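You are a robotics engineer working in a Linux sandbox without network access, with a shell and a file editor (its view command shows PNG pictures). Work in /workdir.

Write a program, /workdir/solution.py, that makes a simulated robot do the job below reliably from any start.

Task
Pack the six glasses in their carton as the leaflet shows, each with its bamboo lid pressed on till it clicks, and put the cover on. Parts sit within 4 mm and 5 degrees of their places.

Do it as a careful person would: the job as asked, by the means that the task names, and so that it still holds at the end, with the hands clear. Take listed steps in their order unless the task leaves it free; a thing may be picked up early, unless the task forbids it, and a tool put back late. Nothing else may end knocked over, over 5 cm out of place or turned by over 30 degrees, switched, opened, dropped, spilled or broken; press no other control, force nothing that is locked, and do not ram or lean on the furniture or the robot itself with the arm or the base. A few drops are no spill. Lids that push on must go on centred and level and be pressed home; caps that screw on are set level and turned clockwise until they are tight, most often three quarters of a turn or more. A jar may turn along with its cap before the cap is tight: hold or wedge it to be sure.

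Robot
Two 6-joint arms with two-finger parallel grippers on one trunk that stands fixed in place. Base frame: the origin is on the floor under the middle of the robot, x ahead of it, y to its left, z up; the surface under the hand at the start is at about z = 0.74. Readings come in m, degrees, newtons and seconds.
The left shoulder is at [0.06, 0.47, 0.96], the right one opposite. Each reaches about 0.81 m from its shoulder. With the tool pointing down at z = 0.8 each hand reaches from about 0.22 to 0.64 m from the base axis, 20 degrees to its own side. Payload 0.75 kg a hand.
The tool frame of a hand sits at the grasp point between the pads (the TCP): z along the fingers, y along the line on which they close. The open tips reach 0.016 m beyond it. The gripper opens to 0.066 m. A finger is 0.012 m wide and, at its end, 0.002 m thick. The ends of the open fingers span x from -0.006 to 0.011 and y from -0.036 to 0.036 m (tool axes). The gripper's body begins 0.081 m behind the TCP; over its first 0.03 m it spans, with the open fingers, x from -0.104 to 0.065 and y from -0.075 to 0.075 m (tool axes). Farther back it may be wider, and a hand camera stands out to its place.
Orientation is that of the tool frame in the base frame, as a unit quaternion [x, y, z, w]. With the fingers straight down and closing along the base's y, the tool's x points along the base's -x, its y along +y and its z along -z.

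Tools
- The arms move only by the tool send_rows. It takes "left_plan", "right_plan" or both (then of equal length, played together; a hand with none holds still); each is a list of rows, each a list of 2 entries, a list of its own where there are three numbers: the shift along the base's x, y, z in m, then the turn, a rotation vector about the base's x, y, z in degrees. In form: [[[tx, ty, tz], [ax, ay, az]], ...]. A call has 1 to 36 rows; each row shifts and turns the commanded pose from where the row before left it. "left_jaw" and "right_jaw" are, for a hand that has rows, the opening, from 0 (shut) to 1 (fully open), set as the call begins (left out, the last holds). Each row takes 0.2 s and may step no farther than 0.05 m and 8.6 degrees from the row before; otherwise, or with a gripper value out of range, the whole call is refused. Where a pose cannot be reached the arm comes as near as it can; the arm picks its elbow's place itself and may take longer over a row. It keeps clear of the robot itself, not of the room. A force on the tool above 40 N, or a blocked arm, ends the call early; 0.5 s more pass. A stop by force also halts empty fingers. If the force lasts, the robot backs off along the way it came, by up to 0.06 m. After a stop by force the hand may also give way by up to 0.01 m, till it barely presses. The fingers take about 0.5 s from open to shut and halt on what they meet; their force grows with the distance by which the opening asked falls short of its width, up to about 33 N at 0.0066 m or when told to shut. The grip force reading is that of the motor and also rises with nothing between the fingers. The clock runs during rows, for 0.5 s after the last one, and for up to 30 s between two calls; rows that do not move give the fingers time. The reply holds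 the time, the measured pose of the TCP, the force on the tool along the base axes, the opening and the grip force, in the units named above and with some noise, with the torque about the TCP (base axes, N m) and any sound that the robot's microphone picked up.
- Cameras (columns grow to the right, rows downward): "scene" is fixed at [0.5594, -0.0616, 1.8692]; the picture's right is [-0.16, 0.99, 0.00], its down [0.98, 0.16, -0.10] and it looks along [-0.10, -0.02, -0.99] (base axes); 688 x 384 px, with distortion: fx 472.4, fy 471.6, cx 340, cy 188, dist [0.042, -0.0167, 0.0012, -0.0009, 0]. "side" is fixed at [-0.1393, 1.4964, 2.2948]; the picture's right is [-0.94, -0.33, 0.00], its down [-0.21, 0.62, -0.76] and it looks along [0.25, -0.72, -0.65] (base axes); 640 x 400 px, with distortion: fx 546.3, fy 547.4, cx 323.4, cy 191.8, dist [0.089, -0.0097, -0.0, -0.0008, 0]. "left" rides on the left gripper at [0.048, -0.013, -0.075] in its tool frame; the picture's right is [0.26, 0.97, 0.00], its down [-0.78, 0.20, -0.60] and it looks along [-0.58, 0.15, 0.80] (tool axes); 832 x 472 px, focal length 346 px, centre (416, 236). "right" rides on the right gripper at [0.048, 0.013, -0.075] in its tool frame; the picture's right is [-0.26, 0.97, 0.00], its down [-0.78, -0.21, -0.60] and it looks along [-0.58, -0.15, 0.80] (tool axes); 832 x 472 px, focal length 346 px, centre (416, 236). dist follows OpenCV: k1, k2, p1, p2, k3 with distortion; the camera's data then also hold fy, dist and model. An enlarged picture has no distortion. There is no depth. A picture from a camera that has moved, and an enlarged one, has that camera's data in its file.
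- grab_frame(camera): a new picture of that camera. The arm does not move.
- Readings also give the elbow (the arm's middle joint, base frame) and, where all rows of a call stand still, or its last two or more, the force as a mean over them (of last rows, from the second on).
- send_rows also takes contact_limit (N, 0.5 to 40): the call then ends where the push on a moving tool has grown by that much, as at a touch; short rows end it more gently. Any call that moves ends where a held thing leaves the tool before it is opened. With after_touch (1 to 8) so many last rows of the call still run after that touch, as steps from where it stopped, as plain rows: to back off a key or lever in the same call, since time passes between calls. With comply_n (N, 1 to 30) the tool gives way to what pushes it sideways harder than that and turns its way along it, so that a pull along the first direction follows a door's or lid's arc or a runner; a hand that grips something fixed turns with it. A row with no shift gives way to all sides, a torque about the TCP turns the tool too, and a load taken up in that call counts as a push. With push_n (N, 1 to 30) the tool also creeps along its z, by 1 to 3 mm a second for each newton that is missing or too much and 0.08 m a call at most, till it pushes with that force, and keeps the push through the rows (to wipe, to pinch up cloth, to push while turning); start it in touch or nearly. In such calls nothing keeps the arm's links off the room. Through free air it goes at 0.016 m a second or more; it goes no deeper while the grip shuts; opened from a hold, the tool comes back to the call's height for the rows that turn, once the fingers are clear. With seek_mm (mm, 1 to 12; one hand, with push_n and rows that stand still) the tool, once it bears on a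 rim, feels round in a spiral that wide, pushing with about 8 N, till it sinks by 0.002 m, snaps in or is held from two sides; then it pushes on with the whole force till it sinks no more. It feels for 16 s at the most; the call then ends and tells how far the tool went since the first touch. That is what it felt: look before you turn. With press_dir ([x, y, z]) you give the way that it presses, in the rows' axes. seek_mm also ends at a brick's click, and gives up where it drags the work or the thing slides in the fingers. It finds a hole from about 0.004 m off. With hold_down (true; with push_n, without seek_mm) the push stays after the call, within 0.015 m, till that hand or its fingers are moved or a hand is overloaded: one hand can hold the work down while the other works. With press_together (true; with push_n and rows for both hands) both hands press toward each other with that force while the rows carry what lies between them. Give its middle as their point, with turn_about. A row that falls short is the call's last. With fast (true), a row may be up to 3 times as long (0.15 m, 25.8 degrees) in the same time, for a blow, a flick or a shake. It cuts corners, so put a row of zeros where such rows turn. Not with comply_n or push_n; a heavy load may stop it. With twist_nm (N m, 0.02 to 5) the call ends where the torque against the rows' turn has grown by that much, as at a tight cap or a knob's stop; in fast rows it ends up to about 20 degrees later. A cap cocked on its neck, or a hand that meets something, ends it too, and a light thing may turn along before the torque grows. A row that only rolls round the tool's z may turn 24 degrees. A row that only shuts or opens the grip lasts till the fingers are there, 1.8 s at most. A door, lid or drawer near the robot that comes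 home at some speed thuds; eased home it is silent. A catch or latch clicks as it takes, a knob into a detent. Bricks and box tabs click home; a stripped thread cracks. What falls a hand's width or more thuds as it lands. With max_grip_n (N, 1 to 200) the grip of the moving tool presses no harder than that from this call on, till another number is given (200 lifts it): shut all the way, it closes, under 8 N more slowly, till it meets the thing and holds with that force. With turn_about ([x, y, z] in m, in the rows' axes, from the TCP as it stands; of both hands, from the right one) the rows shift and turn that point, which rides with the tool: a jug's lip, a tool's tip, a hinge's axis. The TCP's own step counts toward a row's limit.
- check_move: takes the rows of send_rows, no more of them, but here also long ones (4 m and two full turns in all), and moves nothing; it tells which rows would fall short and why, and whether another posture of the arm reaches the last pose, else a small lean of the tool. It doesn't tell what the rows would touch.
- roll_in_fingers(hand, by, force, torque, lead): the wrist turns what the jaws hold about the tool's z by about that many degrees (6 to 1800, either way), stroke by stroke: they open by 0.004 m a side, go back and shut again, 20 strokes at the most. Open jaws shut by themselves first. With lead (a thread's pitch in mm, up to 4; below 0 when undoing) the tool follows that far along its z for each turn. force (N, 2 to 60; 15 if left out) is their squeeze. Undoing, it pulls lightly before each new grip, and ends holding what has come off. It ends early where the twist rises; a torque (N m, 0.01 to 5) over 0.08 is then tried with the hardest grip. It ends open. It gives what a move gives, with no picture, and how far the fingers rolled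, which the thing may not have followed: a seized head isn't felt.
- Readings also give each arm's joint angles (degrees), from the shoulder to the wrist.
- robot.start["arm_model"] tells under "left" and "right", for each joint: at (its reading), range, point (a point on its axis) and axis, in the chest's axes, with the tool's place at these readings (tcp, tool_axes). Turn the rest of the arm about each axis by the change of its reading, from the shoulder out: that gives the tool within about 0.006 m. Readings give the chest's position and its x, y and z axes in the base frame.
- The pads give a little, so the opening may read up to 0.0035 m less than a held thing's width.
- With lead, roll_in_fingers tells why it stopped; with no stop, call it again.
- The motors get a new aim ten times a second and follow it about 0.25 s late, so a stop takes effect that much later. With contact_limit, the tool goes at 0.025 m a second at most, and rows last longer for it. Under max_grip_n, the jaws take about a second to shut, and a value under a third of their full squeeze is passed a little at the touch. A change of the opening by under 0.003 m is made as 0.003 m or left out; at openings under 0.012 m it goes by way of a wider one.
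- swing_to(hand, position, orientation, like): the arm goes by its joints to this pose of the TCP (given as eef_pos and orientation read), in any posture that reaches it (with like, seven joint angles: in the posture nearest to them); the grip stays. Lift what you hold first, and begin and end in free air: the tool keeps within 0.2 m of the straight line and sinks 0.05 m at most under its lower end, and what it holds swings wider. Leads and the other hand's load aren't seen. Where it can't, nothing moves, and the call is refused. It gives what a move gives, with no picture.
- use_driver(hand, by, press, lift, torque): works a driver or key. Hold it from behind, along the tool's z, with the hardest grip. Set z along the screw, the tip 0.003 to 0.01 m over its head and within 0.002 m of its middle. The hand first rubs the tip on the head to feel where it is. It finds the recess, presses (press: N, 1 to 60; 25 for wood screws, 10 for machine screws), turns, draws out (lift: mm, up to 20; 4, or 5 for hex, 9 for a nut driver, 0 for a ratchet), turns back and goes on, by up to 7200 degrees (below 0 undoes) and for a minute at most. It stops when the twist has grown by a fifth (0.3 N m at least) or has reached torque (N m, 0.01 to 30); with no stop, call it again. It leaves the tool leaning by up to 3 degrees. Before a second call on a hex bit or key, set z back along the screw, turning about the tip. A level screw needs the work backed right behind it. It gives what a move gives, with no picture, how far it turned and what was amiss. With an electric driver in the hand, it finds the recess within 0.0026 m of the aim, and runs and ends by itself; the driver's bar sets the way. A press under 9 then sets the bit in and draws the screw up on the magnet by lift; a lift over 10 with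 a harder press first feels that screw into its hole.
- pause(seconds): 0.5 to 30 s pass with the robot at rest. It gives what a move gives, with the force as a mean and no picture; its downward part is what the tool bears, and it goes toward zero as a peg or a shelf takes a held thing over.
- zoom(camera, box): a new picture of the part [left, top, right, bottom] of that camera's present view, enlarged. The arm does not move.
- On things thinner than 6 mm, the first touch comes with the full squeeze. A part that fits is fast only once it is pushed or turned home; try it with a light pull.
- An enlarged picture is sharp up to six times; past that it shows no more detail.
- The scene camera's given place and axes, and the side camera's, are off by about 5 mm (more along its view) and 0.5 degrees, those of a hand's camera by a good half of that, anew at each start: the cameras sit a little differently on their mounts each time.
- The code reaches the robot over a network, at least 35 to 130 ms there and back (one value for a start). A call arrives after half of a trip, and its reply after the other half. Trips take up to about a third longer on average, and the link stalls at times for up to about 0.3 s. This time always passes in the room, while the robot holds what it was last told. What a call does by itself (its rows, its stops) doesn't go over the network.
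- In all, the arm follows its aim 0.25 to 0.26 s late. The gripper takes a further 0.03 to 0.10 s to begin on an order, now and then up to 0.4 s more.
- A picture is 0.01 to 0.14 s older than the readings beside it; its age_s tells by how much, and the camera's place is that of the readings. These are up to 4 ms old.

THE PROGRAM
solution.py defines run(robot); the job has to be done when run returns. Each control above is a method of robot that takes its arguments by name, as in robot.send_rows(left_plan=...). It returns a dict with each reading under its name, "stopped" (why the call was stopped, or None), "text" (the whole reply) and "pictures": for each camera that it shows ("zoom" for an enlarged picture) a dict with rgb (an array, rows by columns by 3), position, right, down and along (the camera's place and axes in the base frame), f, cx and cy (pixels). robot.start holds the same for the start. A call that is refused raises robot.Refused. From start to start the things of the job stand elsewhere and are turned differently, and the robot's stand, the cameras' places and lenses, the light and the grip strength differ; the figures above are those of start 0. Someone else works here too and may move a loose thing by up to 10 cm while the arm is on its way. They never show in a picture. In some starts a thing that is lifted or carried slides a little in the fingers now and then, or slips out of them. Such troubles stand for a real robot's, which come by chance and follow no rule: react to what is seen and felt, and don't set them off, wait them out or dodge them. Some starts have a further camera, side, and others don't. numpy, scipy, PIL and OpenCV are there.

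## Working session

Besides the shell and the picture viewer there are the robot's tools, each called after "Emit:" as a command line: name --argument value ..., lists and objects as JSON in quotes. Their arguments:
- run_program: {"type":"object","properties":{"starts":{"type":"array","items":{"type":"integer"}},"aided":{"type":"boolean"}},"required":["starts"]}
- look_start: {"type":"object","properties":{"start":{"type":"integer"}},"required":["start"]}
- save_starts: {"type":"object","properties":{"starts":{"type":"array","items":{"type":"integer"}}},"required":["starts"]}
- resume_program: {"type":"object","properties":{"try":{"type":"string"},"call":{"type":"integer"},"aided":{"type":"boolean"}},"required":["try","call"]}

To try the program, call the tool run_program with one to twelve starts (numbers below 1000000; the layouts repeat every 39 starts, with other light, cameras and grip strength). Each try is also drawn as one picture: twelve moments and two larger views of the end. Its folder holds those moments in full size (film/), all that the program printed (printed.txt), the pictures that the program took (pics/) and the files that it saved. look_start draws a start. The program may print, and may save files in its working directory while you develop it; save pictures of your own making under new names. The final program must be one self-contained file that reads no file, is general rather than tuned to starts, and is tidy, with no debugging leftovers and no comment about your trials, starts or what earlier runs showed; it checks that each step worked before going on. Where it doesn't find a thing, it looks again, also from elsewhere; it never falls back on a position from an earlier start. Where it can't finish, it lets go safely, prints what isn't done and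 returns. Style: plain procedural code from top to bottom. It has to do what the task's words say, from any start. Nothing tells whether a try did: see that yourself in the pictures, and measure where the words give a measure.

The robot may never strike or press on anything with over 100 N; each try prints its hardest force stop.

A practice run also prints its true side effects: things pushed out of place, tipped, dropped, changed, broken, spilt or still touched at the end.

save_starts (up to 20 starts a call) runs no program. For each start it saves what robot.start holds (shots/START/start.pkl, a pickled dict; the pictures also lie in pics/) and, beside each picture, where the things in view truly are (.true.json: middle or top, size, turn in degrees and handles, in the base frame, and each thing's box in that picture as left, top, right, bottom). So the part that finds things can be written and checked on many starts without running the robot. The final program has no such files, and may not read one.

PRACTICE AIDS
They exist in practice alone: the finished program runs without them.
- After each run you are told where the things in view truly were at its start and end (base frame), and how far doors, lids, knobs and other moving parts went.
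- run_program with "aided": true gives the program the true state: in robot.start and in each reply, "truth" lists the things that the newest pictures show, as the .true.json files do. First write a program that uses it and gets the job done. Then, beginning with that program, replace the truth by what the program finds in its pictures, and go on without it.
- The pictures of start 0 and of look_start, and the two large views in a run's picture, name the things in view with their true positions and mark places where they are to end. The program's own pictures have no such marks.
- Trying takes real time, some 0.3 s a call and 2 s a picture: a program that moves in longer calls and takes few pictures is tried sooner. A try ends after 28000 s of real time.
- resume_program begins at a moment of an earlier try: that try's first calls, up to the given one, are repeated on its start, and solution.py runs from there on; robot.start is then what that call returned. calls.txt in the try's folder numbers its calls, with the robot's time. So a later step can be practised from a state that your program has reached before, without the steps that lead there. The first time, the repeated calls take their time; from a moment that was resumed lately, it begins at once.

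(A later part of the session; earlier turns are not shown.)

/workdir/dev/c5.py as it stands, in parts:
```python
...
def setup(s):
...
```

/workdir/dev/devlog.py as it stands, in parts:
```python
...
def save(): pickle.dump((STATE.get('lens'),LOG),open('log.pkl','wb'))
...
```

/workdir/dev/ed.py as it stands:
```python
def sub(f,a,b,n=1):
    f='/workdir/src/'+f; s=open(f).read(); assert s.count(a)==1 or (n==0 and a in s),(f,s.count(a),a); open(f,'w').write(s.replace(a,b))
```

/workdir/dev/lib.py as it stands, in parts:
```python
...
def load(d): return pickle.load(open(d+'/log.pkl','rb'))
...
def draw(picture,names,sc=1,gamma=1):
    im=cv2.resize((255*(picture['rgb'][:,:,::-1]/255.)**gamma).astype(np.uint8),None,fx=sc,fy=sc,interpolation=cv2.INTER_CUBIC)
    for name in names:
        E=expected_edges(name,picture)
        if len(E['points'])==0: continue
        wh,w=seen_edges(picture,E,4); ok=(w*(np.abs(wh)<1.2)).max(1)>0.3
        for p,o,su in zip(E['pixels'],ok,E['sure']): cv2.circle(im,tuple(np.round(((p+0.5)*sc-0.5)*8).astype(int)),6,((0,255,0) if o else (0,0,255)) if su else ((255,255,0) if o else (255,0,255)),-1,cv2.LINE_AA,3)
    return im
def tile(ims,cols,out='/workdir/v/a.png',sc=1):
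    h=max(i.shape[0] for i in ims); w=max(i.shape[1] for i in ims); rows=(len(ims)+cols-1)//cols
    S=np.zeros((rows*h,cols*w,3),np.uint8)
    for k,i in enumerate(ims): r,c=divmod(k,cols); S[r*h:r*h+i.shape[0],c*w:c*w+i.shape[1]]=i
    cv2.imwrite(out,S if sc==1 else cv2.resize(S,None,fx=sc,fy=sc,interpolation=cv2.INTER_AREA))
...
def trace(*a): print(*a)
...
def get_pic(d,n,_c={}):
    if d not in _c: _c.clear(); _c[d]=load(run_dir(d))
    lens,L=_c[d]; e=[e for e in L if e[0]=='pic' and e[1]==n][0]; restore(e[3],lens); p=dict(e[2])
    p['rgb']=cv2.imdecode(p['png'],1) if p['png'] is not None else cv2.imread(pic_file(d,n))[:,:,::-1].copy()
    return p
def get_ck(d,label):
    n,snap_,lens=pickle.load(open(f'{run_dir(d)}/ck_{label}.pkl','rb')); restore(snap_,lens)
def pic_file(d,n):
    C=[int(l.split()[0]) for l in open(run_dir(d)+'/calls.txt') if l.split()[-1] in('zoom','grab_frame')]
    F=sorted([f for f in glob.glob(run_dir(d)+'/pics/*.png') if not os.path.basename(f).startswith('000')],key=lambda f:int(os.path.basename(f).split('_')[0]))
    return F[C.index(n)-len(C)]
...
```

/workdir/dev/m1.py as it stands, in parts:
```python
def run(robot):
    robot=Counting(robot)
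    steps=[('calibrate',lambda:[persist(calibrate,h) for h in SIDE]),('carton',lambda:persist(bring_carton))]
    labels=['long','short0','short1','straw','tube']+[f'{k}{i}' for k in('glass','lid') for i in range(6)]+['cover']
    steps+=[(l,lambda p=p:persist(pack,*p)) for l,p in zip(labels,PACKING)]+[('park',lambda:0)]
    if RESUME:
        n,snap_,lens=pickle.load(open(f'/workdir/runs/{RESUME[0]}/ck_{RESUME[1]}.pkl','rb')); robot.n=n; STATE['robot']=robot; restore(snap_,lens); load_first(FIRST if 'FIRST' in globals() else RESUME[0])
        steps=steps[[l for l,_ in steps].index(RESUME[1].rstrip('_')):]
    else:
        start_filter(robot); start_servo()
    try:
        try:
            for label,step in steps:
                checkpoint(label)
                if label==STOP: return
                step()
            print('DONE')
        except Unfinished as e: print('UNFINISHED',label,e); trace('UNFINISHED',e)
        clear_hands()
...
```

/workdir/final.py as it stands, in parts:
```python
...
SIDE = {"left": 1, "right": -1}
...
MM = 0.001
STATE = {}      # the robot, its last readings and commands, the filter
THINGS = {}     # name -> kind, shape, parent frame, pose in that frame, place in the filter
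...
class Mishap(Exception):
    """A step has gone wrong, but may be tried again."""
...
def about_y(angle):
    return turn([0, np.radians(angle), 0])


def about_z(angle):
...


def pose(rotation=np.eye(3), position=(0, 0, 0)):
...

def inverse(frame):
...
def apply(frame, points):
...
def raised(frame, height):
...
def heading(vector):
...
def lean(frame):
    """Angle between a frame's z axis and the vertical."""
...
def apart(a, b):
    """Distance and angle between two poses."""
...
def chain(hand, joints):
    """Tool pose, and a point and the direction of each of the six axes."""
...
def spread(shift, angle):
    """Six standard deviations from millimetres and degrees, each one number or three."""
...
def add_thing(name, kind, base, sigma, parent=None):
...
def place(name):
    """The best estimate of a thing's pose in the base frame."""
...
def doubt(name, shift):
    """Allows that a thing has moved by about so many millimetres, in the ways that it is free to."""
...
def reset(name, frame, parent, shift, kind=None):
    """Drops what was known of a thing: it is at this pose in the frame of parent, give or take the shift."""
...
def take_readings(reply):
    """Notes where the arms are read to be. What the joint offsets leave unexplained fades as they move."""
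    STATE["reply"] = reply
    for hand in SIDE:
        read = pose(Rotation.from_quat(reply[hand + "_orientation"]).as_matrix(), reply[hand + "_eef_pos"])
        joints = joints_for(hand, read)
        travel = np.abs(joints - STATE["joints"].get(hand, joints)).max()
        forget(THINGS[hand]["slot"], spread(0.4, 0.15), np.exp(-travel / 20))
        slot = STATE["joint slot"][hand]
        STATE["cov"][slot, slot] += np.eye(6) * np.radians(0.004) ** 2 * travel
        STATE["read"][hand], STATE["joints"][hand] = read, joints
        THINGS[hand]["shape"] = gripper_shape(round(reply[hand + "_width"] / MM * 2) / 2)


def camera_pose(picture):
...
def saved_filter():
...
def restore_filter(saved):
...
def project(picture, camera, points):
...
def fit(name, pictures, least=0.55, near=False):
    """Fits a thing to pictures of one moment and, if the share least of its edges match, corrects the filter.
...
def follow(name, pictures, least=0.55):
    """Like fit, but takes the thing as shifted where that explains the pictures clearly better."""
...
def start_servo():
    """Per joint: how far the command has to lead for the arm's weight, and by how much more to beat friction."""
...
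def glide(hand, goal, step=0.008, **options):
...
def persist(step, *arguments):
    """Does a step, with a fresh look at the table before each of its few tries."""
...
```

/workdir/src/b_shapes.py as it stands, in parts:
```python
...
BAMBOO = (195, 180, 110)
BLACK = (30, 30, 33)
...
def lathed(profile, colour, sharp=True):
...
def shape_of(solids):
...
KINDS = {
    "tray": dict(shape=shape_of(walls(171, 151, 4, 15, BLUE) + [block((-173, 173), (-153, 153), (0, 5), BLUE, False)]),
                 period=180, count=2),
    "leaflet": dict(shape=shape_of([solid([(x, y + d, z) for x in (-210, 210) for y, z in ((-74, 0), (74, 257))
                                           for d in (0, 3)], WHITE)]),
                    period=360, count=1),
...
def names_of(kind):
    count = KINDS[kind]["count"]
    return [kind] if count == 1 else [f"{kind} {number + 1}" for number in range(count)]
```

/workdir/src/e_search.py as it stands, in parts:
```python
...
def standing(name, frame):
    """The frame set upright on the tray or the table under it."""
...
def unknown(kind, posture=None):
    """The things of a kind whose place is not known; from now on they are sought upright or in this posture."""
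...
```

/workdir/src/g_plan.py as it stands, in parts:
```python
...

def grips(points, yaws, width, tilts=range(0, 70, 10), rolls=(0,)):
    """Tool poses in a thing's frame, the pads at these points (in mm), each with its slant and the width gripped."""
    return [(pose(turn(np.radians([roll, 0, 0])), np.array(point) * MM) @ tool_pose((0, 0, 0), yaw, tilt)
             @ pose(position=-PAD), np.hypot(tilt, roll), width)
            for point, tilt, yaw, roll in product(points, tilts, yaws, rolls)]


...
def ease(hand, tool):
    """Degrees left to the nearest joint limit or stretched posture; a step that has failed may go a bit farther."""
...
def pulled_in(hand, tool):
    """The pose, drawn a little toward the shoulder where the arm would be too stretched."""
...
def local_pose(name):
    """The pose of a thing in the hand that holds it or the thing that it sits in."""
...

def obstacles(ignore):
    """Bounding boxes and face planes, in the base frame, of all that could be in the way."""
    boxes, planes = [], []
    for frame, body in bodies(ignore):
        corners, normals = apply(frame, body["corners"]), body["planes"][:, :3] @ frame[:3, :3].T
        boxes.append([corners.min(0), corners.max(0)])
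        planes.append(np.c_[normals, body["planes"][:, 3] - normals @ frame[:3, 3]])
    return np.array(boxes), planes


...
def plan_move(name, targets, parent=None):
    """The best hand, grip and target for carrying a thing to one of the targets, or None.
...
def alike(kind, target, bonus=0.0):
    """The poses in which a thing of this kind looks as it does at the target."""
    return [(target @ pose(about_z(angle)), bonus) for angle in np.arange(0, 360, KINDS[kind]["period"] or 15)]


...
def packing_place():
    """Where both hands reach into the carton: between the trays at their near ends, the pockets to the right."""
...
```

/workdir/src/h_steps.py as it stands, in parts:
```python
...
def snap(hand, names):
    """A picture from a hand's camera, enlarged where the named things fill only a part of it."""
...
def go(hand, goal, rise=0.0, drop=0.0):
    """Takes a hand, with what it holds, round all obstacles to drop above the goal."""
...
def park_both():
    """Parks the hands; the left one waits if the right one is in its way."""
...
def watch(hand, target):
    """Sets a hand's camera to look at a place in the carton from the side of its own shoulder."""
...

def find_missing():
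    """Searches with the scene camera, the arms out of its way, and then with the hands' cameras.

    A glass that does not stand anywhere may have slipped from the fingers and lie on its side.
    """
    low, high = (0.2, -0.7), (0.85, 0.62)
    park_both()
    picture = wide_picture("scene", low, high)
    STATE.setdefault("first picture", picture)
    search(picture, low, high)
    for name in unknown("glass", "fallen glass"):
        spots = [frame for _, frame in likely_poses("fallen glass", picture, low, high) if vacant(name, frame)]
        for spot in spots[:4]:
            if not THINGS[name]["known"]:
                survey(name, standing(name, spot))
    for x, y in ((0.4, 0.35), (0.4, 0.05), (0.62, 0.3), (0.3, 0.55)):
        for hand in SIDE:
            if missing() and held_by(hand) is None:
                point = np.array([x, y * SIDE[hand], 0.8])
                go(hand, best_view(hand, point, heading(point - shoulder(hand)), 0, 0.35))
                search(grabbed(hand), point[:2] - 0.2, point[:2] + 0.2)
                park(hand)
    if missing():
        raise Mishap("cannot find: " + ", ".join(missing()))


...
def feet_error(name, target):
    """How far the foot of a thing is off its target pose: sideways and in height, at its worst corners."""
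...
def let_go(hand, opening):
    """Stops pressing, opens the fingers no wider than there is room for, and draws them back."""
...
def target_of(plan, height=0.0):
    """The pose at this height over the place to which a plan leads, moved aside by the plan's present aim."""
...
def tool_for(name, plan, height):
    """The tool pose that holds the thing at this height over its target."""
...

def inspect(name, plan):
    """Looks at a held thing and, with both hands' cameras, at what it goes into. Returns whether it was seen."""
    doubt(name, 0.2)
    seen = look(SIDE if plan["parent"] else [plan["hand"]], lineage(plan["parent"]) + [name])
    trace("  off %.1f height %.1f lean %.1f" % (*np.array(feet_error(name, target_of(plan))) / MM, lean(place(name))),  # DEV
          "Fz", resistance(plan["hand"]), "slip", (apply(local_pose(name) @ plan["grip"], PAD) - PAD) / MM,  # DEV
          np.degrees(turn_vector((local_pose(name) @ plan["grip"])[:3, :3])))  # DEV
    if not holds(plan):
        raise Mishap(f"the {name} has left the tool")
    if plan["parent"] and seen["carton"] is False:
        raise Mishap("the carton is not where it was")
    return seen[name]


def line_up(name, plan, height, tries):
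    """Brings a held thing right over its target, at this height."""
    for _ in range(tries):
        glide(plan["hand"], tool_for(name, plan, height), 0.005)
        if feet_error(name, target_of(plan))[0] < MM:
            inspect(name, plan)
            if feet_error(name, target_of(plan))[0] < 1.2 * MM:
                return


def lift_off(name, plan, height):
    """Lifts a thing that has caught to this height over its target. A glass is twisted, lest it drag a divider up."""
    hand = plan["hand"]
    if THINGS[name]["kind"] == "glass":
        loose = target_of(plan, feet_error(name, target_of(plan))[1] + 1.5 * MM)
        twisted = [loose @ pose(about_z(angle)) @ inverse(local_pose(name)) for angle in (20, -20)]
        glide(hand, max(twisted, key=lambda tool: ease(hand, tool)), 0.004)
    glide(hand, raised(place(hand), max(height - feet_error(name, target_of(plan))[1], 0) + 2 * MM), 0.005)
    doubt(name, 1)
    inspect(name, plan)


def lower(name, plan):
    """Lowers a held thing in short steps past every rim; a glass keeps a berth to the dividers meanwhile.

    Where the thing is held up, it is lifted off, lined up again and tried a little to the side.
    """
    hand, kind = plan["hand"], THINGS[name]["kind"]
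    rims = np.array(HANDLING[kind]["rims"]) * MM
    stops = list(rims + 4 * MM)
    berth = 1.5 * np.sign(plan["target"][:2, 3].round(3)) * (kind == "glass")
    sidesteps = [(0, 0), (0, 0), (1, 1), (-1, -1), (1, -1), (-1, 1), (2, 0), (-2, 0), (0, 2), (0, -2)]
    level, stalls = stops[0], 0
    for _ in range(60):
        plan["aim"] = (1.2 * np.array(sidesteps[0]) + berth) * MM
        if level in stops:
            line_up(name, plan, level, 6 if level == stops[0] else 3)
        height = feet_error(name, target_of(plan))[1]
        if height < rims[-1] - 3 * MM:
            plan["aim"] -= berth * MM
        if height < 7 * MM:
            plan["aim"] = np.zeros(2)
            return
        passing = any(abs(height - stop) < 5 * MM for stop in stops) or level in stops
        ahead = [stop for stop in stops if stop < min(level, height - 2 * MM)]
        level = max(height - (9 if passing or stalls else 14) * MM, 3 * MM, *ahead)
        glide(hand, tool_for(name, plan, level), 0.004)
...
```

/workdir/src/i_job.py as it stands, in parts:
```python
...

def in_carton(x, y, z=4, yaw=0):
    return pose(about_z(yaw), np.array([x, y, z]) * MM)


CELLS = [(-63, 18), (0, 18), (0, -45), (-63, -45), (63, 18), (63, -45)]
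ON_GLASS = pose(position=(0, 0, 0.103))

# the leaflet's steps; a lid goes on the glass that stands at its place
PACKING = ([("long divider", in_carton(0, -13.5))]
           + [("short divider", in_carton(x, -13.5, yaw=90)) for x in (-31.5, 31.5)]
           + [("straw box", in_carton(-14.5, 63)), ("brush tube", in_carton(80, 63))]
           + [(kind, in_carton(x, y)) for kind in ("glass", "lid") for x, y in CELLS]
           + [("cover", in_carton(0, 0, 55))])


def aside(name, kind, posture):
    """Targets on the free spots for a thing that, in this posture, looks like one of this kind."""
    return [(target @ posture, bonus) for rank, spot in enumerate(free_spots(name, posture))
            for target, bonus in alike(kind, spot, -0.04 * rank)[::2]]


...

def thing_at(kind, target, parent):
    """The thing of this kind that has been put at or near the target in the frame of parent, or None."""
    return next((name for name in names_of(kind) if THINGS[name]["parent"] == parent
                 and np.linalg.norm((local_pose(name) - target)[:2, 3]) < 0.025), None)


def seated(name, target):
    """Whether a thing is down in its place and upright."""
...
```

```bash
cd /workdir/dev; cat > t3.py <<'E'
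from lib import *
R=[]
for d in sorted(glob.glob('/workdir/runs/0[2-4]*')):
    b=os.path.basename(d)
    if int(b[:3])<26 or not os.path.exists(d+'/log.pkl'): continue
    lens,L=load(d)
    for e in L:
        if e[0]=='move':
            _,n,hand,p0,p1,dirn,lead,q,push,held,F=e
            if not held or push or held=='carton': continue
            T=lambda q:chain(hand,q)[0][:3,3]/MM
            w=T(p1)-T(p0); er=T(q)-T(p1)
            R.append([p1[2],np.hypot(*w[:2]),w[2],np.hypot(*er[:2]),er[2],F[2],(p1-p0)[1],(p1-p0)[2],hand=='left'])
R=np.array(R); np.save('R.npy',R)
for lab,sel in (('tiny',(R[:,1]<4)&(abs(R[:,2])<4)),('up',(R[:,1]<5)&(R[:,2]>4)&(R[:,2]<20)),('down 7-16',(R[:,1]<4)&(R[:,2]<-7)&(R[:,2]>-16)),('down 16-30',(R[:,1]<6)&(R[:,2]<-16)&(R[:,2]>-30))):
    for lo,hi in ((0,35),(35,45),(45,55),(55,70),(70,180)):
        r=R[sel&(R[:,0]>=lo)&(R[:,0]<hi)&(R[:,5]<2.5)]
        if len(r): print(f'{lab:11s} {lo:3d}-{hi:3d} n {len(r):4d} lat 50/90/98',np.percentile(r[:,3],[50,90,98]).round(1),'z 2/10/50/90/98',np.percentile(r[:,4],[2,10,50,90,98]).round(1))
E
python3 t3.py
```

```text
tiny          0- 35 n   21 lat 50/90/98 [0.8 1.4 2.2] z 2/10/50/90/98 [-10.2  -6.3  -2.2   3.    6.4]
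tiny         35- 45 n  133 lat 50/90/98 [0.9 1.5 2.7] z 2/10/50/90/98 [-6.4 -3.5 -0.4  2.3  6.5]
tiny         45- 55 n  408 lat 50/90/98 [0.8 1.6 2.3] z 2/10/50/90/98 [-4.1 -2.9 -0.2  2.1  3.1]
tiny         55- 70 n  480 lat 50/90/98 [0.8 1.5 2. ] z 2/10/50/90/98 [-3.2 -2.1 -0.4  0.9  2.3]
tiny         70-180 n  373 lat 50/90/98 [0.8 1.6 2.2] z 2/10/50/90/98 [-2.4 -1.4 -0.1  1.   1.8]
up            0- 35 n    6 lat 50/90/98 [0.7 2.8 2.8] z 2/10/50/90/98 [-9.9 -7.3 -2.7 -1.7 -1.3]
up           35- 45 n   45 lat 50/90/98 [0.9 1.6 2.1] z 2/10/50/90/98 [-11.6  -8.5  -3.4   0.7   1.9]
up           45- 55 n   32 lat 50/90/98 [0.9 2.3 2.6] z 2/10/50/90/98 [-8.2 -6.1 -2.  -0.2  1.9]
up           55- 70 n   16 lat 50/90/98 [0.7 1.8 1.9] z 2/10/50/90/98 [-5.1 -4.8 -2.8  0.7  1.5]
up           70-180 n    2 lat 50/90/98 [0.7 0.7 0.7] z 2/10/50/90/98 [-3.2 -3.1 -2.9 -2.7 -2.6]
down 7-16     0- 35 n    6 lat 50/90/98 [0.9 2.  2.8] z 2/10/50/90/98 [-7.7 -5.9 -1.4  5.4  5.7]
down 7-16    35- 45 n  102 lat 50/90/98 [0.7 1.5 1.8] z 2/10/50/90/98 [-5.1 -3.6  0.2  3.2  5.5]
down 7-16    45- 55 n  395 lat 50/90/98 [0.8 1.6 2.1] z 2/10/50/90/98 [-4.  -2.2  0.4  2.6  4.5]
down 7-16    55- 70 n  734 lat 50/90/98 [0.7 1.3 1.8] z 2/10/50/90/98 [-3.  -1.6  0.1  1.7  3.1]
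down 7-16    70-180 n  715 lat 50/90/98 [0.8 1.4 1.9] z 2/10/50/90/98 [-1.8 -1.   0.   0.9  1.6]
down 16-30    0- 35 n    6 lat 50/90/98 [1.  1.4 1.4] z 2/10/50/90/98 [-7.8 -6.  -1.3  1.7  2.3]
down 16-30   35- 45 n   31 lat 50/90/98 [1.1 2.2 2.5] z 2/10/50/90/98 [-8.4 -7.6 -3.6  1.1  3. ]
down 16-30   45- 55 n  100 lat 50/90/98 [1.2 2.1 2.9] z 2/10/50/90/98 [-7.8 -4.7 -1.7  1.6  3.7]
down 16-30   55- 70 n  107 lat 50/90/98 [1.  1.9 3. ] z 2/10/50/90/98 [-6.  -3.6 -1.4  0.8  2. ]
down 16-30   70-180 n  137 lat 50/90/98 [1.  1.9 2.4] z 2/10/50/90/98 [-3.6 -2.  -0.6  1.3  2.2]
```

```bash
cd /workdir/dev; cat > e.py <<'E'
from ed import sub
# finer planning grid
sub('g_plan.py','tilts=range(0, 70, 10), rolls=(0,)','tilts=range(0, 65, 5), rolls=(0,)')
sub('g_plan.py','KINDS[kind]["period"] or 15)]','KINDS[kind]["period"] or 5)]')
sub('i_job.py','alike(kind, spot, -0.04 * rank)[::2]]','alike(kind, spot, -0.04 * rank)[::6]]')
# line-up and lowering
sub('h_steps.py','''    """Brings a held thing right over its target, at this height."""
    for _ in range(tries):
        glide(plan["hand"], tool_for(name, plan, height), 0.005)
        if feet_error(name, target_of(plan))[0] < MM:
            inspect(name, plan)
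            if feet_error(name, target_of(plan))[0] < 1.2 * MM:
                return
''','''    """Brings a held thing right over its target, at this height. Where the arm sags, the thing may have touched."""
    for leeway in (1 + 0.15 * np.arange(tries)) * MM:
        glide(plan["hand"], tool_for(name, plan, height), 0.005)
        off, reached = feet_error(name, target_of(plan))
        if off < leeway or reached < height - 4 * MM:
            inspect(name, plan)
            if feet_error(name, target_of(plan))[0] < leeway + 0.2 * MM:
                return
''')
sub('h_steps.py','''    stops = list(rims + 4 * MM)
''','''    stops = list(rims + 4 * MM)
    stops[0] += np.interp(STATE["joints"][hand][2], (35, 55), (7, 0)) * MM        # a stretched arm may sag
''')
sub('h_steps.py','''        height = feet_error(name, target_of(plan))[1]
        if height < rims[-1]''','''        height = min(feet_error(name, target_of(plan))[1], rims[0] + 4 * MM)
        if height < rims[-1]''')
sub('h_steps.py','''        inspect(name, plan)
        if feet_error(name, target_of(plan))[1] < proud + 2.5 * MM:
            break
    if parent and feet_error(name, target_of(plan))[1] > proud + 4 * MM:
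        raise Mishap(f"the {name} does not go all the way down")
''','''        seen = inspect(name, plan)
        if feet_error(name, target_of(plan))[1] < proud + 2.5 * MM:
            break
    if parent and (proud and seen is False or feet_error(name, target_of(plan))[1] > proud + 4 * MM):
        raise Mishap(f"the {name} is not seen to be all the way down")
''')
# move the places and tests up
places='''def in_carton(x, y, z=4, yaw=0):
    return pose(about_z(yaw), np.array([x, y, z]) * MM)


CELLS = [(-63, 18), (0, 18), (0, -45), (-63, -45), (63, 18), (63, -45)]
ON_GLASS = pose(position=(0, 0, 0.103))

# the leaflet's steps; a lid goes on the glass that stands at its place
PACKING = ([("long divider", in_carton(0, -13.5))]
           + [("short divider", in_carton(x, -13.5, yaw=90)) for x in (-31.5, 31.5)]
           + [("straw box", in_carton(-14.5, 63)), ("brush tube", in_carton(80, 63))]
           + [(kind, in_carton(x, y)) for kind in ("glass", "lid") for x, y in CELLS]
           + [("cover", in_carton(0, 0, 55))])


'''
sub('i_job.py',places,'')
sub('b_shapes.py','''for number in range(count)]


''','''for number in range(count)]


'''+places)
at='''def thing_at(kind, target, parent):
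    """The thing of this kind that has been put at or near the target in the frame of parent, or None."""
    return next((name for name in names_of(kind) if THINGS[name]["parent"] == parent
                 and np.linalg.norm((local_pose(name) - target)[:2, 3]) < 0.025), None)


'''
sub('i_job.py',at,'')
sub('g_plan.py','def obstacles(ignore):',at.replace('and np.linalg.norm((local_pose(name) - target)[:2, 3]) < 0.025), None)','and (kind == "lid" or np.linalg.norm((local_pose(name) - target)[:2, 3]) < 0.025)), None)')+'def obstacles(ignore):')
sub('h_steps.py','''def find_missing():''','''def askew_lid(lid, glasses, pictures):
    """The pose in which a lid lies on or between these glasses, level or cocked; None if the pictures show none."""
    others = np.array([place(other)[:3, 3] for other in names_of("lid") if THINGS[other]["known"]])
    cocked = [pose(about_z(yaw) @ about_y(20), (0, 0, 0.008)) for yaw in range(0, 360, 60)]
    best, result, before = 0.55, None, saved_filter()
    for glass, posture in product(glasses, [np.eye(4)] + cocked):
        reset(lid, ON_GLASS @ posture, glass, 10)
        share = fit(lid, pictures, best) or 0
        if share > best and np.all(np.linalg.norm(others - place(lid)[:3, 3], axis=1) > 0.03):
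            best, result = share, place(lid)
            trace("askew", lid, glass, "%.2f" % share, local_pose(lid)[:3, 3] / MM, lean(result))  # DEV
        restore_filter(before)
    THINGS[lid].update(parent=None, known=False)
    return result


def find_on_glasses(lid):
    """Looks with both hands' cameras for a lid on top of the packed glasses. It is meant for the first bare one."""
    packed = filter(None, [thing_at("glass", in_carton(*cell), "carton") for cell in CELLS])
    bare = [glass for glass in packed if not thing_at("lid", ON_GLASS, glass)]
    if bare:
        for hand in SIDE:
            watch(hand, place("carton"))
        pictures = [snap(hand, ["carton", *bare]) for hand in SIDE]
        follow("carton", pictures)
        frame = askew_lid(lid, bare, pictures)
        if frame is not None:
            reset(lid, inverse(place(bare[0])) @ frame, bare[0], 2)
            fit(lid, pictures)
        park_both()


def find_missing():''')
sub('h_steps.py','''    A glass that does not stand anywhere may have slipped from the fingers and lie on its side.
''','''    What does not stand anywhere may have slipped from the fingers: a lid onto the glasses, a glass onto its side.
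''')
sub('h_steps.py','''    for name in unknown("glass", "fallen glass"):
''','''    for name in unknown("lid"):
        find_on_glasses(name)
    for name in unknown("glass", "fallen glass"):
''')
E
python3 e.py; cat > t2.py <<'E'
from lib import *
import json
d='045_start1024'
def pic(n,hand):
    f=pic_file(d,n); j=json.load(open(f.replace('.png','.json')))
    return dict(j,rgb=cv2.imread(f)[:,:,::-1].copy(),camera=hand+' camera')
get_ck('046_start1024','glass1')
for g,c in zip((4,1,2,3,5,6),CELLS): reset(f'glass {g}',in_carton(*c),'carton',1.5)
reset('lid 1',ON_GLASS,'glass 4',1); THINGS['lid 2']['known']=False
def sethand(h,p):
    j=p
    if p['f']>400:  # zoom: axes as the camera
        pass
    tool=camera_pose(j)@inverse(THINGS[h+' camera']['base'])
    r=dict(STATE['reply']); r[h+'_eef_pos']=tool[:3,3]; r[h+'_orientation']=Rotation.from_matrix(tool[:3,:3]).as_quat(); r[h+'_width']=0.066; take_readings(r)
P=[pic(698,'left'),pic(696,'right')]
for h,p in zip(SIDE,P): sethand(h,p); doubt(h,1)
doubt('carton',4)
print('carton',follow('carton',P),[fit(f'glass {g}',P) for g in range(1,7)],fit('lid 1',P))
t=time.time(); fr=askew_lid('lid 2',[f'glass {g}' for g in (1,2,3,5,6)],P); print(time.time()-t)
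reset('lid 2',inverse(place('glass 1'))@fr,'glass 1',2); print(fit('lid 2',P),local_pose('lid 2')[:3,3],lean(place('lid 2')))
tile([draw(p,['lid 2','lid 1']) for p in P],2)
t=time.time(); print(plan_move('lid 2',alike('lid',ON_GLASS),'glass 1') is not None,time.time()-t)
get_ck('046_start1024','glass3'); t=time.time(); plan_move('glass 1' if 0 else 'glass 5',alike('glass',in_carton(*CELLS[3])),'carton'); print(time.time()-t)
E
python3 t2.py
```

```text
carton 0.9738768398758333 [np.float64(0.5431786216105209), np.float64(0.5827097705099161), np.float64(0.7152872862854419), None, np.float64(0.7383432881690899), np.float64(0.7774526655941522)] 0.7340923984949129
askew lid 2 glass 1 0.70 [  4.763  -9.922 110.144] 27.71722149557732
1.3611693382263184
0.7313879124606918 [ 0.005 -0.01   0.11 ] 27.77117774885693
plan lid 2 right tilt 5.0 score 0.57 yaw -59 to 45
True 0.7909657955169678
plan glass 5 left tilt 25.0 score 0.36 yaw -45 to -41
0.4893667697906494
```

View /workdir/v/a.png

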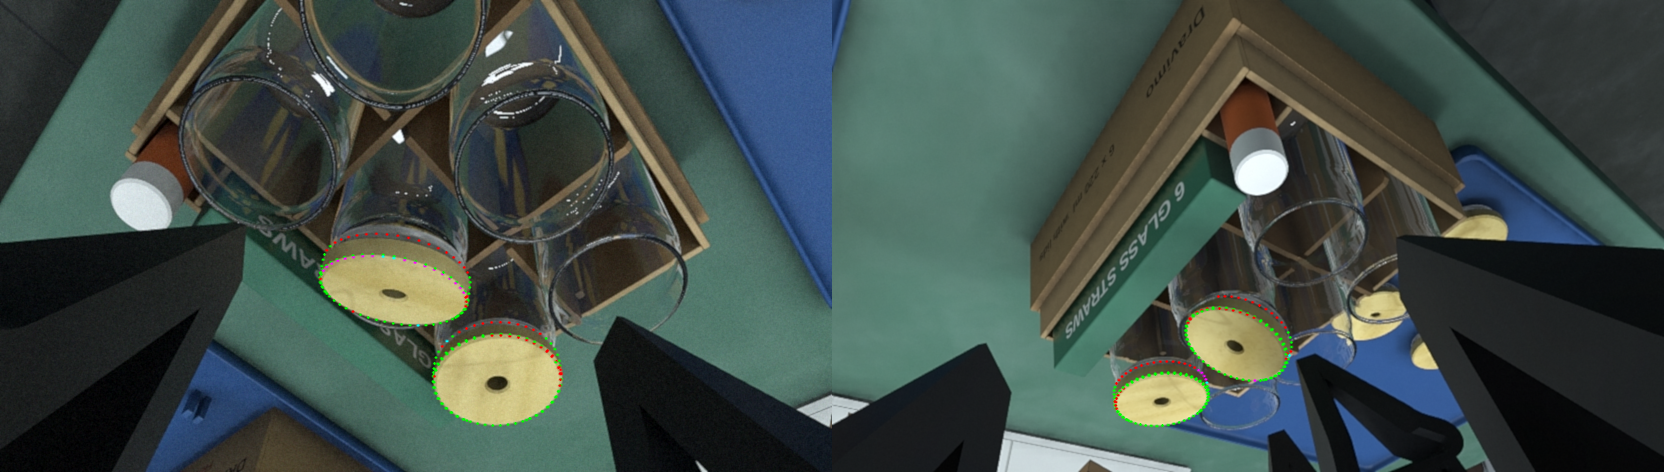

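```bash
cd /workdir/dev; cat > e.py <<'E'
from ed import sub
sub('h_steps.py','''    others = np.array([place(other)[:3, 3] for other in names_of("lid") if THINGS[other]["known"]])
''','''    others = [place(other) for other in names_of("lid") if THINGS[other]["known"]]
''')
sub('h_steps.py','np.all(np.linalg.norm(others - place(lid)[:3, 3], axis=1) > 0.03):','all(apart(other, place(lid))[0] > 0.03 for other in others):')
E
python3 e.py; cat > c6.py <<'E'
from c5 import *
import lib
G=lib.__dict__
OUT=[]
G['press_home']=lambda *a:True
def carry(name,plan,berth=0):
    add_thing(name,THINGS[name]['kind'],plan['target'],spread(1,1),plan['parent']); return True
G['carry']=carry; G['park_both']=lambda:0; G['check_things']=lambda:0
SC=[]
def tr(*a):
    if a[0]=='plan':
        if THINGS[a[1]]['kind'] in('glass','lid','cover'): SC.append((float(a[5][6:]),a[1],a[4]))
    else: OUT.append(str(a[1:])[:60])
G['trace']=tr
ang=float(sys.argv[1])
for s in range(39):
    OUT.clear(); SC.clear(); t=time.time(); m=setup(s); start_servo()
    try:
        persist(bring_carton)
        for i,p in enumerate(PACKING):
            persist(pack,*p)
            if i==6: add_thing('carton','carton',place('carton')@in_carton(0,18,0,ang)@in_carton(0,-18,0),spread(1,1))
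    except Unfinished as e: OUT.append('FAIL '+str(e))
    if OUT or min(SC)[0]<0.3: print(ang,s,'%.0fs'%(time.time()-t),len(SC),sorted(SC)[:2],*OUT[-2:],flush=True)
print('done',ang)
E
(python3 c6.py 12 > /tmp/p12.txt 2>&1 &) ; python3 c6.py -12 > /tmp/m12.txt 2>&1; sleep 20; cat /tmp/p12.txt /tmp/m12.txt | cut -c1-220
```

```text
12.0 0 11s 15 [(-0.61, 'glass 5', np.float64(50.0)), (-0.48, 'glass 5', np.float64(50.0))]
12.0 5 12s 17 [(-0.5, 'glass 5', np.float64(50.0)), (-0.37, 'glass 5', np.float64(50.0))]
12.0 6 10s 17 [(-0.09, 'glass 6', np.float64(35.0)), (0.09, 'lid 6', np.float64(35.0))]
12.0 11 11s 15 [(-0.4, 'glass 6', np.float64(50.0)), (-0.26, 'glass 6', np.float64(50.0))]
12.0 15 10s 15 [(-0.36, 'glass 5', np.float64(50.0)), (-0.22, 'glass 5', np.float64(50.0))]
12.0 16 12s 15 [(0.28, 'glass 6', np.float64(40.0)), (0.39, 'glass 6', np.float64(40.0))]
12.0 19 10s 15 [(-0.38, 'glass 5', np.float64(50.0)), (-0.24, 'glass 5', np.float64(50.0))]
12.0 25 15s 19 [(-0.01, 'glass 6', np.float64(45.0)), (0.11, 'glass 6', np.float64(45.0))]
12.0 29 10s 15 [(-0.17, 'glass 5', np.float64(50.0)), (-0.04, 'glass 5', np.float64(50.0))]
12.0 32 12s 15 [(-0.6, 'glass 6', np.float64(50.0)), (-0.46, 'glass 6', np.float64(50.0))]
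12.0 34 13s 16 [(0.03, 'glass 6', np.float64(45.0)), (0.16, 'glass 6', np.float64(45.0))]
12.0 35 11s 15 [(0.16, 'glass 5', np.float64(45.0)), (0.3, 'glass 5', np.float64(45.0))]
done 12.0
-12.0 0 11s 15 [(-0.66, 'glass 5', np.float64(50.0)), (-0.48, 'glass 5', np.float64(50.0))]
-12.0 5 11s 16 [(-0.42, 'glass 5', np.float64(50.0)), (-0.21, 'glass 5', np.float64(50.0))]
-12.0 6 10s 17 [(-0.16, 'lid 6', np.float64(40.0)), (-0.09, 'glass 6', np.float64(35.0))]
-12.0 9 13s 16 [(0.07, 'glass 5', np.float64(35.0)), (0.28, 'glass 3', np.float64(30.0))]
-12.0 10 9s 13 [(0.21, 'lid 4', np.float64(30.0)), (0.41, 'lid 1', np.float64(20.0))]
-12.0 11 11s 15 [(-0.52, 'glass 6', np.float64(50.0)), (-0.26, 'glass 6', np.float64(50.0))]
-12.0 13 15s 16 [(0.12, 'glass 5', np.float64(35.0)), (0.32, 'lid 4', np.float64(20.0))]
-12.0 14 11s 15 [(0.16, 'glass 6', np.float64(35.0)), (0.48, 'lid 4', np.float64(15.0))]
-12.0 15 9s 15 [(-0.42, 'glass 5', np.float64(50.0)), (-0.22, 'glass 5', np.float64(50.0))]
-12.0 16 12s 15 [(-0.05, 'glass 6', np.float64(35.0)), (0.39, 'glass 6', np.float64(40.0))]
-12.0 19 10s 15 [(-0.42, 'glass 5', np.float64(50.0)), (-0.24, 'glass 5', np.float64(50.0))]
-12.0 20 11s 15 [(0.28, 'glass 6', np.float64(35.0)), (0.41, 'lid 4', np.float64(20.0))]
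-12.0 25 12s 17 [(-0.31, 'glass 6', np.float64(40.0)), (-0.08, 'lid 3', np.float64(35.0))]
-12.0 27 8s 13 [(0.26, 'lid 4', np.float64(25.0)), (0.39, 'glass 6', np.float64(25.0))]
-12.0 29 10s 15 [(-0.3, 'glass 5', np.float64(45.0)), (-0.04, 'glass 5', np.float64(50.0))]
-12.0 30 10s 13 [(0.18, 'glass 5', np.float64(30.0)), (0.53, 'lid 4', np.float64(10.0))]
-12.0 32 12s 15 [(-0.7, 'glass 6', np.float64(50.0)), (-0.46, 'glass 6', np.float64(50.0))]
-12.0 34 13s 16 [(-0.24, 'glass 6', np.float64(40.0)), (0.16, 'glass 6', np.float64(45.0))]
-12.0 35 11s 15 [(0.0, 'glass 5', np.float64(40.0)), (0.3, 'glass 5', np.float64(45.0))]
done -12.0
```

```bash
cd /workdir/dev; cat > e.py <<'E'
from ed import sub
sub('h_steps.py','''    """Lifts a thing that has caught to this height over its target. A glass is twisted, lest it drag a divider up."""
''','''    """Lifts a thing that has caught to this height over its target.

    A glass is twisted, lest it drag a divider up. The carton may turn along, so if need be it is twisted back.
    """
''')
sub('h_steps.py','''        twisted = [loose @ pose(about_z(angle)) @ inverse(local_pose(name)) for angle in (20, -20)]
        glide(hand, max(twisted, key=lambda tool: ease(hand, tool)), 0.004)
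''','''        angles = (20, -20) if heading((inverse(packing_place()) @ place("carton"))[:3, 0]) < 3 else (-20, 20)
        twisted = [loose @ pose(about_z(angle)) @ inverse(local_pose(name)) for angle in angles]
        glide(hand, max(twisted, key=lambda tool: min(ease(hand, tool), 5)), 0.004)
''')
E
python3 e.py; cd ..; ls runs/033*/ck_lid1.pkl | tr '\n' ' '; cat mk.sh; cat > dev/m8.py <<'E'
_put=put
OFFS=[(7,0,10),(0,-14,14),(24,-24,14)]
def put(name,plan):
    if THINGS[name]['kind']=='lid' and plan['parent'] and not STATE['failures'] and OFFS:
        dx,dy,h=OFFS.pop(0); hand=plan['hand']
        glide(hand, pulled_in(hand, raised(place(hand), 0.035)))
        go(hand, tool_for(name, plan, 0), drop=plan["drop"]); inspect(name,plan)
        plan['aim']=(inverse(place(plan['parent']))@place('carton'))[:2,:2]@np.array([dx,dy])*MM
        glide(hand,tool_for(name,plan,0.03)); glide(hand,tool_for(name,plan,h*MM))
        THINGS[name].update(parent=None,known=False); let_go(hand,0.066); trace('DROPPED',dx,dy)
        raise Mishap('test')
    return _put(name,plan)
E
cat dev/m1.py >> dev/m8.py; MAIN=dev/m8.py ./mk.sh lid4 033_start133 lid1
```

```text
runs/033_start133/ck_lid1.pkl runs/033_start134/ck_lid1.pkl runs/033_start135/ck_lid1.pkl runs/033_start136/ck_lid1.pkl runs/033_start137/ck_lid1.pkl runs/033_start138/ck_lid1.pkl runs/033_start143/ck_lid1.pkl runs/033_start147/ck_lid1.pkl runs/033_start149/ck_lid1.pkl runs/033_start150/ck_lid1.pkl runs/033_start152/ck_lid1.pkl #!/bin/bash
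# mk.sh STOP [run label]
cd /workdir; cat src/[a-z]_*.py dev/devlog.py ${MAIN:-dev/m1.py} > solution.py
echo "STOP='$1'" >> solution.py
if [ -n "$2" ]; then echo "RESUME=('$2','$3')" >> solution.py; grep "===== $3" runs/$2/trace.txt; else echo "RESUME=None" >> solution.py; fi
python3 -m py_compile solution.py
 698   870 ===== lid1
```

Emit:
resume_program --try "033_start133" --call 698

```text
start 133: the program ran to its end; ended at 1675 s after 406 calls; force stops 0; side effects: none; picture: runs/047_start133/film.png
truly, at the start (base frame, m): six-cell carton middle [0.466, -0.07, 0.779], turned -21.0 degrees; small can glass middle [0.464, 0.339, 0.801], turned 90.0 degrees; small can glass middle [0.464, 0.244, 0.801], turned 130.0 degrees; small can glass middle [0.464, 0.149, 0.801], turned 170.0 degrees; small can glass middle [0.55, 0.339, 0.801], turned -150.0 degrees; small can glass middle [0.55, 0.244, 0.801], turned -110.0 degrees; small can glass middle [0.736, 0.246, 0.796], turned -32.0 degrees; long divider middle [0.385, -0.335, 0.785], turned -90.0 degrees; short divider middle [0.347, -0.335, 0.785], turned -90.0 degrees; short divider middle [0.309, -0.335, 0.785], turned -90.0 degrees; straw box middle [0.51, -0.482, 0.795], turned 0.0 degrees; brush tube middle [0.35, -0.475, 0.801], turned 90.0 degrees; carton cover middle [0.51, -0.33, 0.796], turned -90.0 degrees; small bamboo lid middle [0.378, 0.338, 0.753], turned 90.0 degrees; small bamboo lid middle [0.378, 0.244, 0.753], turned 145.0 degrees; small bamboo lid middle [0.378, 0.149, 0.753], turned -160.0 degrees
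truly, at the end (base frame, m): six-cell carton middle [0.353, -0.019, 0.779], turned 179.0 degrees; small can glass middle [0.353, -0.037, 0.8], turned 121.0 degrees; small can glass middle [0.416, -0.038, 0.8], turned 160.0 degrees; small can glass middle [0.355, 0.023, 0.8], turned 141.0 degrees; small can glass middle [0.288, -0.036, 0.8], turned -135.0 degrees; small can glass middle [0.416, 0.025, 0.8], turned 145.0 degrees; small can glass middle [0.291, 0.026, 0.8], turned 88.0 degrees; long divider middle [0.353, -0.006, 0.784], turned -1.0 degrees; short divider middle [0.321, -0.006, 0.784], turned 90.0 degrees; short divider middle [0.385, -0.006, 0.784], turned 90.0 degrees; straw box middle [0.366, -0.081, 0.794], turned 180.0 degrees; brush tube middle [0.271, -0.082, 0.8], turned -90.0 degrees; carton cover middle [0.51, -0.33, 0.796], turned -90.0 degrees; small bamboo lid middle [0.349, 0.128, 0.767], turned -154.0 degrees; small bamboo lid middle [0.378, 0.244, 0.753], turned 145.0 degrees; small bamboo lid middle [0.378, 0.148, 0.753], turned -163.0 degrees
UNFINISHED lid3 cannot find: lid 3
cpu 33 calls 1104
```

```bash
cd /workdir; grep -vE "look|  off|width|at grip|check|push" runs/047_start133/trace.txt | cut -c1-150 | head -70
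```

```text
 698   870 ===== lid1
 704   870 plan lid 2 left tilt 5.0 score 0.58 yaw 60 to -46
 723   906 DROPPED 7 0
 723   906 MISHAP in carry test 0.066
 723   906 MISHAP test
 737   919 lid 0.38 0.36
 741   932 askew lid 2 glass 2 0.77 [ -4.89   3.92 108.7 ] 18.205647245892088
 741   932 askew lid 2 glass 2 0.78 [ -4.88   3.96 108.6 ] 18.233566417109223
 743   944 plan lid 2 right tilt 5.0 score 0.78 yaw 11 to 44
 768   988    shifted glass 2 4 0.68 > 0.38 [30. 69. 34. 53.]
 777   996 placed lid 2 off 2.4 height 1.5 lean 1.2
 781  1001 SOUND send_rows snap
 781  1004   press 13 [ 0.5 -0.3  0.6] [0.8, 2.8, 15.7]
 782  1006 ===== lid2
 788  1006 plan lid 1 left tilt 0.0 score 0.65 yaw -135 to 60
 808  1046 DROPPED 0 -14
 808  1046 MISHAP in carry test 0.066
 808  1046 MISHAP test
 822  1059 lid 0.37 0.35
 826  1072 askew lid 1 glass 1 0.56 [ -4.87  11.37 108.24] 26.918788718596403
 826  1072 askew lid 1 glass 1 0.78 [ -5.6    8.86 110.25] 30.56396213582492
 828  1084 plan lid 1 right tilt 5.0 score 0.62 yaw 76 to 60
 841  1110    shifted glass 1 4 0.72 > 0.37 [ 65. 209. 127. 204.]
 859  1127 placed lid 1 off 0.2 height 1.1 lean 1.2
 863  1132 SOUND send_rows snap
 863  1135   press 13 [-0.3 -1.   1.3] [3.5, 3.1, 15.5]
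 864  1138 ===== lid3
 870  1138 plan lid 3 left tilt 0.0 score 0.60 yaw -90 to 45
 892  1178 DROPPED 24 -24
 892  1178 MISHAP in carry test 0.066
 892  1178 MISHAP test
 906  1190 lid 0.38 0.37
 914  1219 lid
 917  1227 lid
 920  1237 lid 0.66 0.35 0.32
 923  1249 lid 0.36 0.35 0.31
 926  1260 lid
 929  1270 lid
 932  1278 lid
 935  1284 lid 0.34
 936  1287 MISHAP cannot find: lid 3
 948  1287 lid 0.58 0.38 0.35
 956  1316 lid
 959  1324 lid 0.31
 962  1334 lid 1.30 0.63 0.35
 965  1346 lid 0.35 0.34 0.30
 968  1356 lid
 971  1367 lid
 974  1375 lid
 977  1381 lid 0.35
 978  1384 MISHAP cannot find: lid 3
 990  1384 lid 0.56 0.46 0.37
 998  1413 lid
1001  1421 lid 0.31
1004  1431 lid 0.62 0.36 0.31
1007  1443 lid 0.37 0.36 0.32
1010  1454 lid
1013  1464 lid
1016  1472 lid
1019  1478 lid 0.33
1020  1481 MISHAP cannot find: lid 3
1032  1481 lid 0.58 0.46 0.38
1040  1510 lid
1043  1518 lid 0.30
1046  1528 lid 0.63 0.34 0.31
1049  1540 lid 0.37 0.34 0.33
1052  1551 lid
1055  1561 lid
1058  1569 lid
1061  1575 lid 0.34
```

View /workdir/runs/047_start133/film.png

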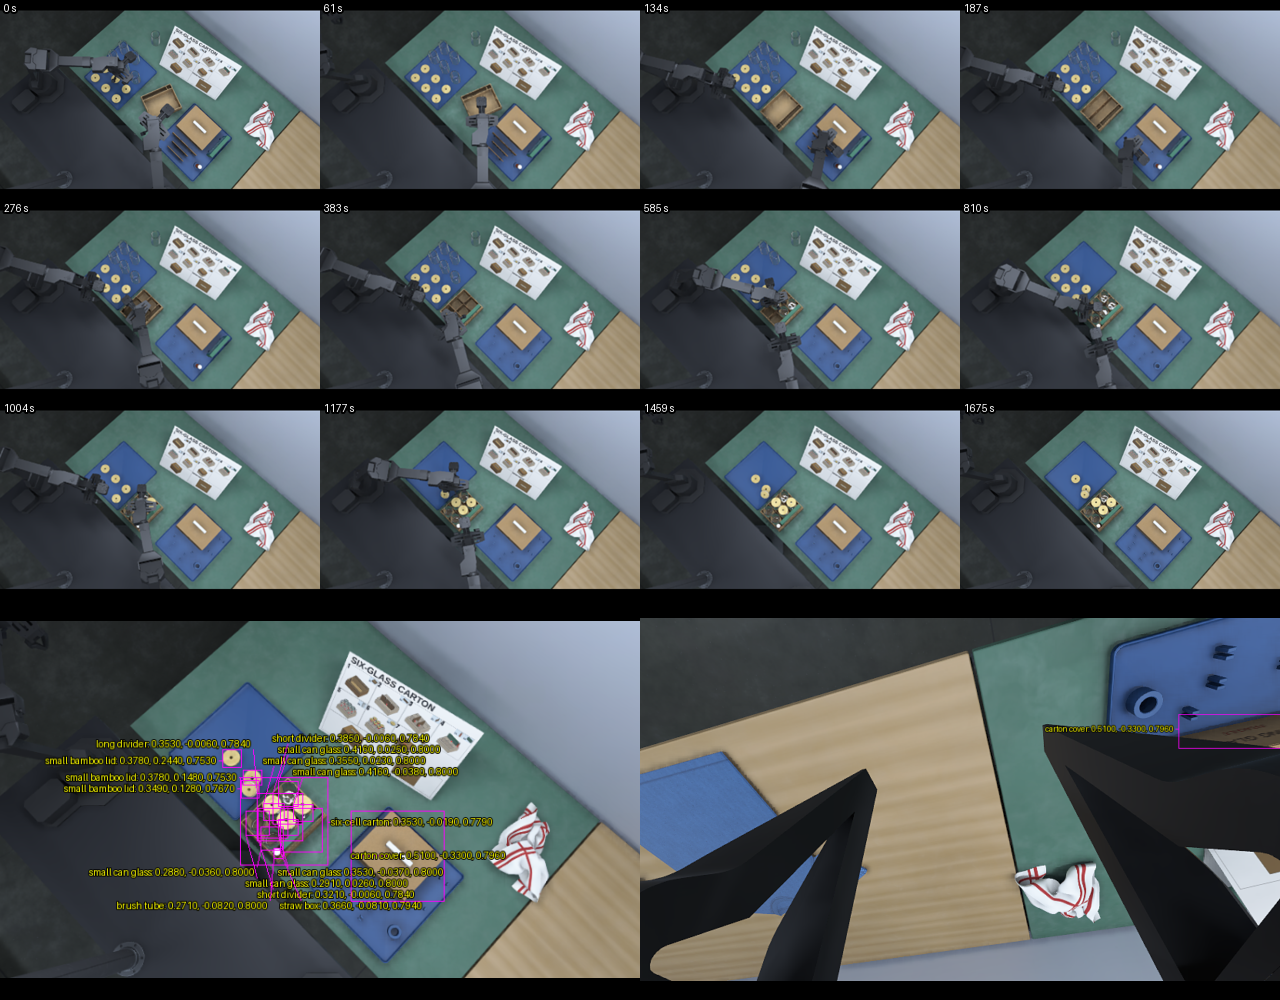

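```bash
cd /workdir; grep -H "left the tool;" runs/0[0-3]*/trace.txt | cut -d/ -f2 | uniq -c | tr '\n' ' '; echo; grep -H "MISHAP.*has left the tool" runs/0[0-3]*/trace.txt | cut -c6-100; cd dev; cat > t2.py <<'E'
from lib import *
ims=[cv2.imread(pic_file('031_start50',n)) for n in (960,976)]
tile(ims,2,sc=0.8)
E
python3 t2.py
```

```text
      4 017_start28       2 018_start28       2 018_start7       3 021_start64       1 031_start50       3 031_start84       6 033_start137       6 033_start141 
031_start50/trace.txt: 935  1266 MISHAP in carry the lid 3 has left the tool 0.0
```

View /workdir/v/a.png

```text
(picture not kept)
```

```bash
cd /workdir/dev; cat > t2.py <<'E'
from lib import *
SEAL=(170,170,175)
sh=shape_of([lathed([(27.5,0),(27.5,8)],BAMBOO),lathed([(22.5,7),(22.5,17)],BAMBOO),lathed([(24.3,12),(24.3,15)],SEAL),lathed([(4.5, 16), (4.5, 17.05)], BLACK, False)])
KINDS['flipped lid']=dict(shape=sh,top=17,period=0,count=0)
ims=[]
for n in (960,976):
    p=get_pic('031_start50',n); fr=standing('lid 3',place('lid 3'))
    out=[]
    for kind,z in (('lid',0),('flipped lid',0)):
        b=saved_filter(); reset('lid 3',raised(fr,z),None,8,kind); s=fit('lid 3',[p],0.1); out.append((kind,round(s,2),place('lid 3')[:3,3]))
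        if kind=='lid': restore_filter(b)
    print(out)
    c=project(p,place('left camera'),apply(place('lid 3'),[(0,0,0.008)]))[0].astype(int)
    for names in ([],['lid 3']):
        im=draw(p,names,4); ims.append(im[max(0,4*c[1]-420):4*c[1]+420,4*c[0]-420:4*c[0]+420])
tile(ims,4,sc=0.5)
E
python3 t2.py
```

```text
[('lid', np.float64(0.29), array([0.45 , 0.571, 0.74 ])), ('flipped lid', np.float64(0.95), array([0.448, 0.57 , 0.74 ]))]
[('lid', 0.0, array([0.447, 0.563, 0.74 ])), ('flipped lid', np.float64(0.85), array([0.448, 0.568, 0.74 ]))]
```

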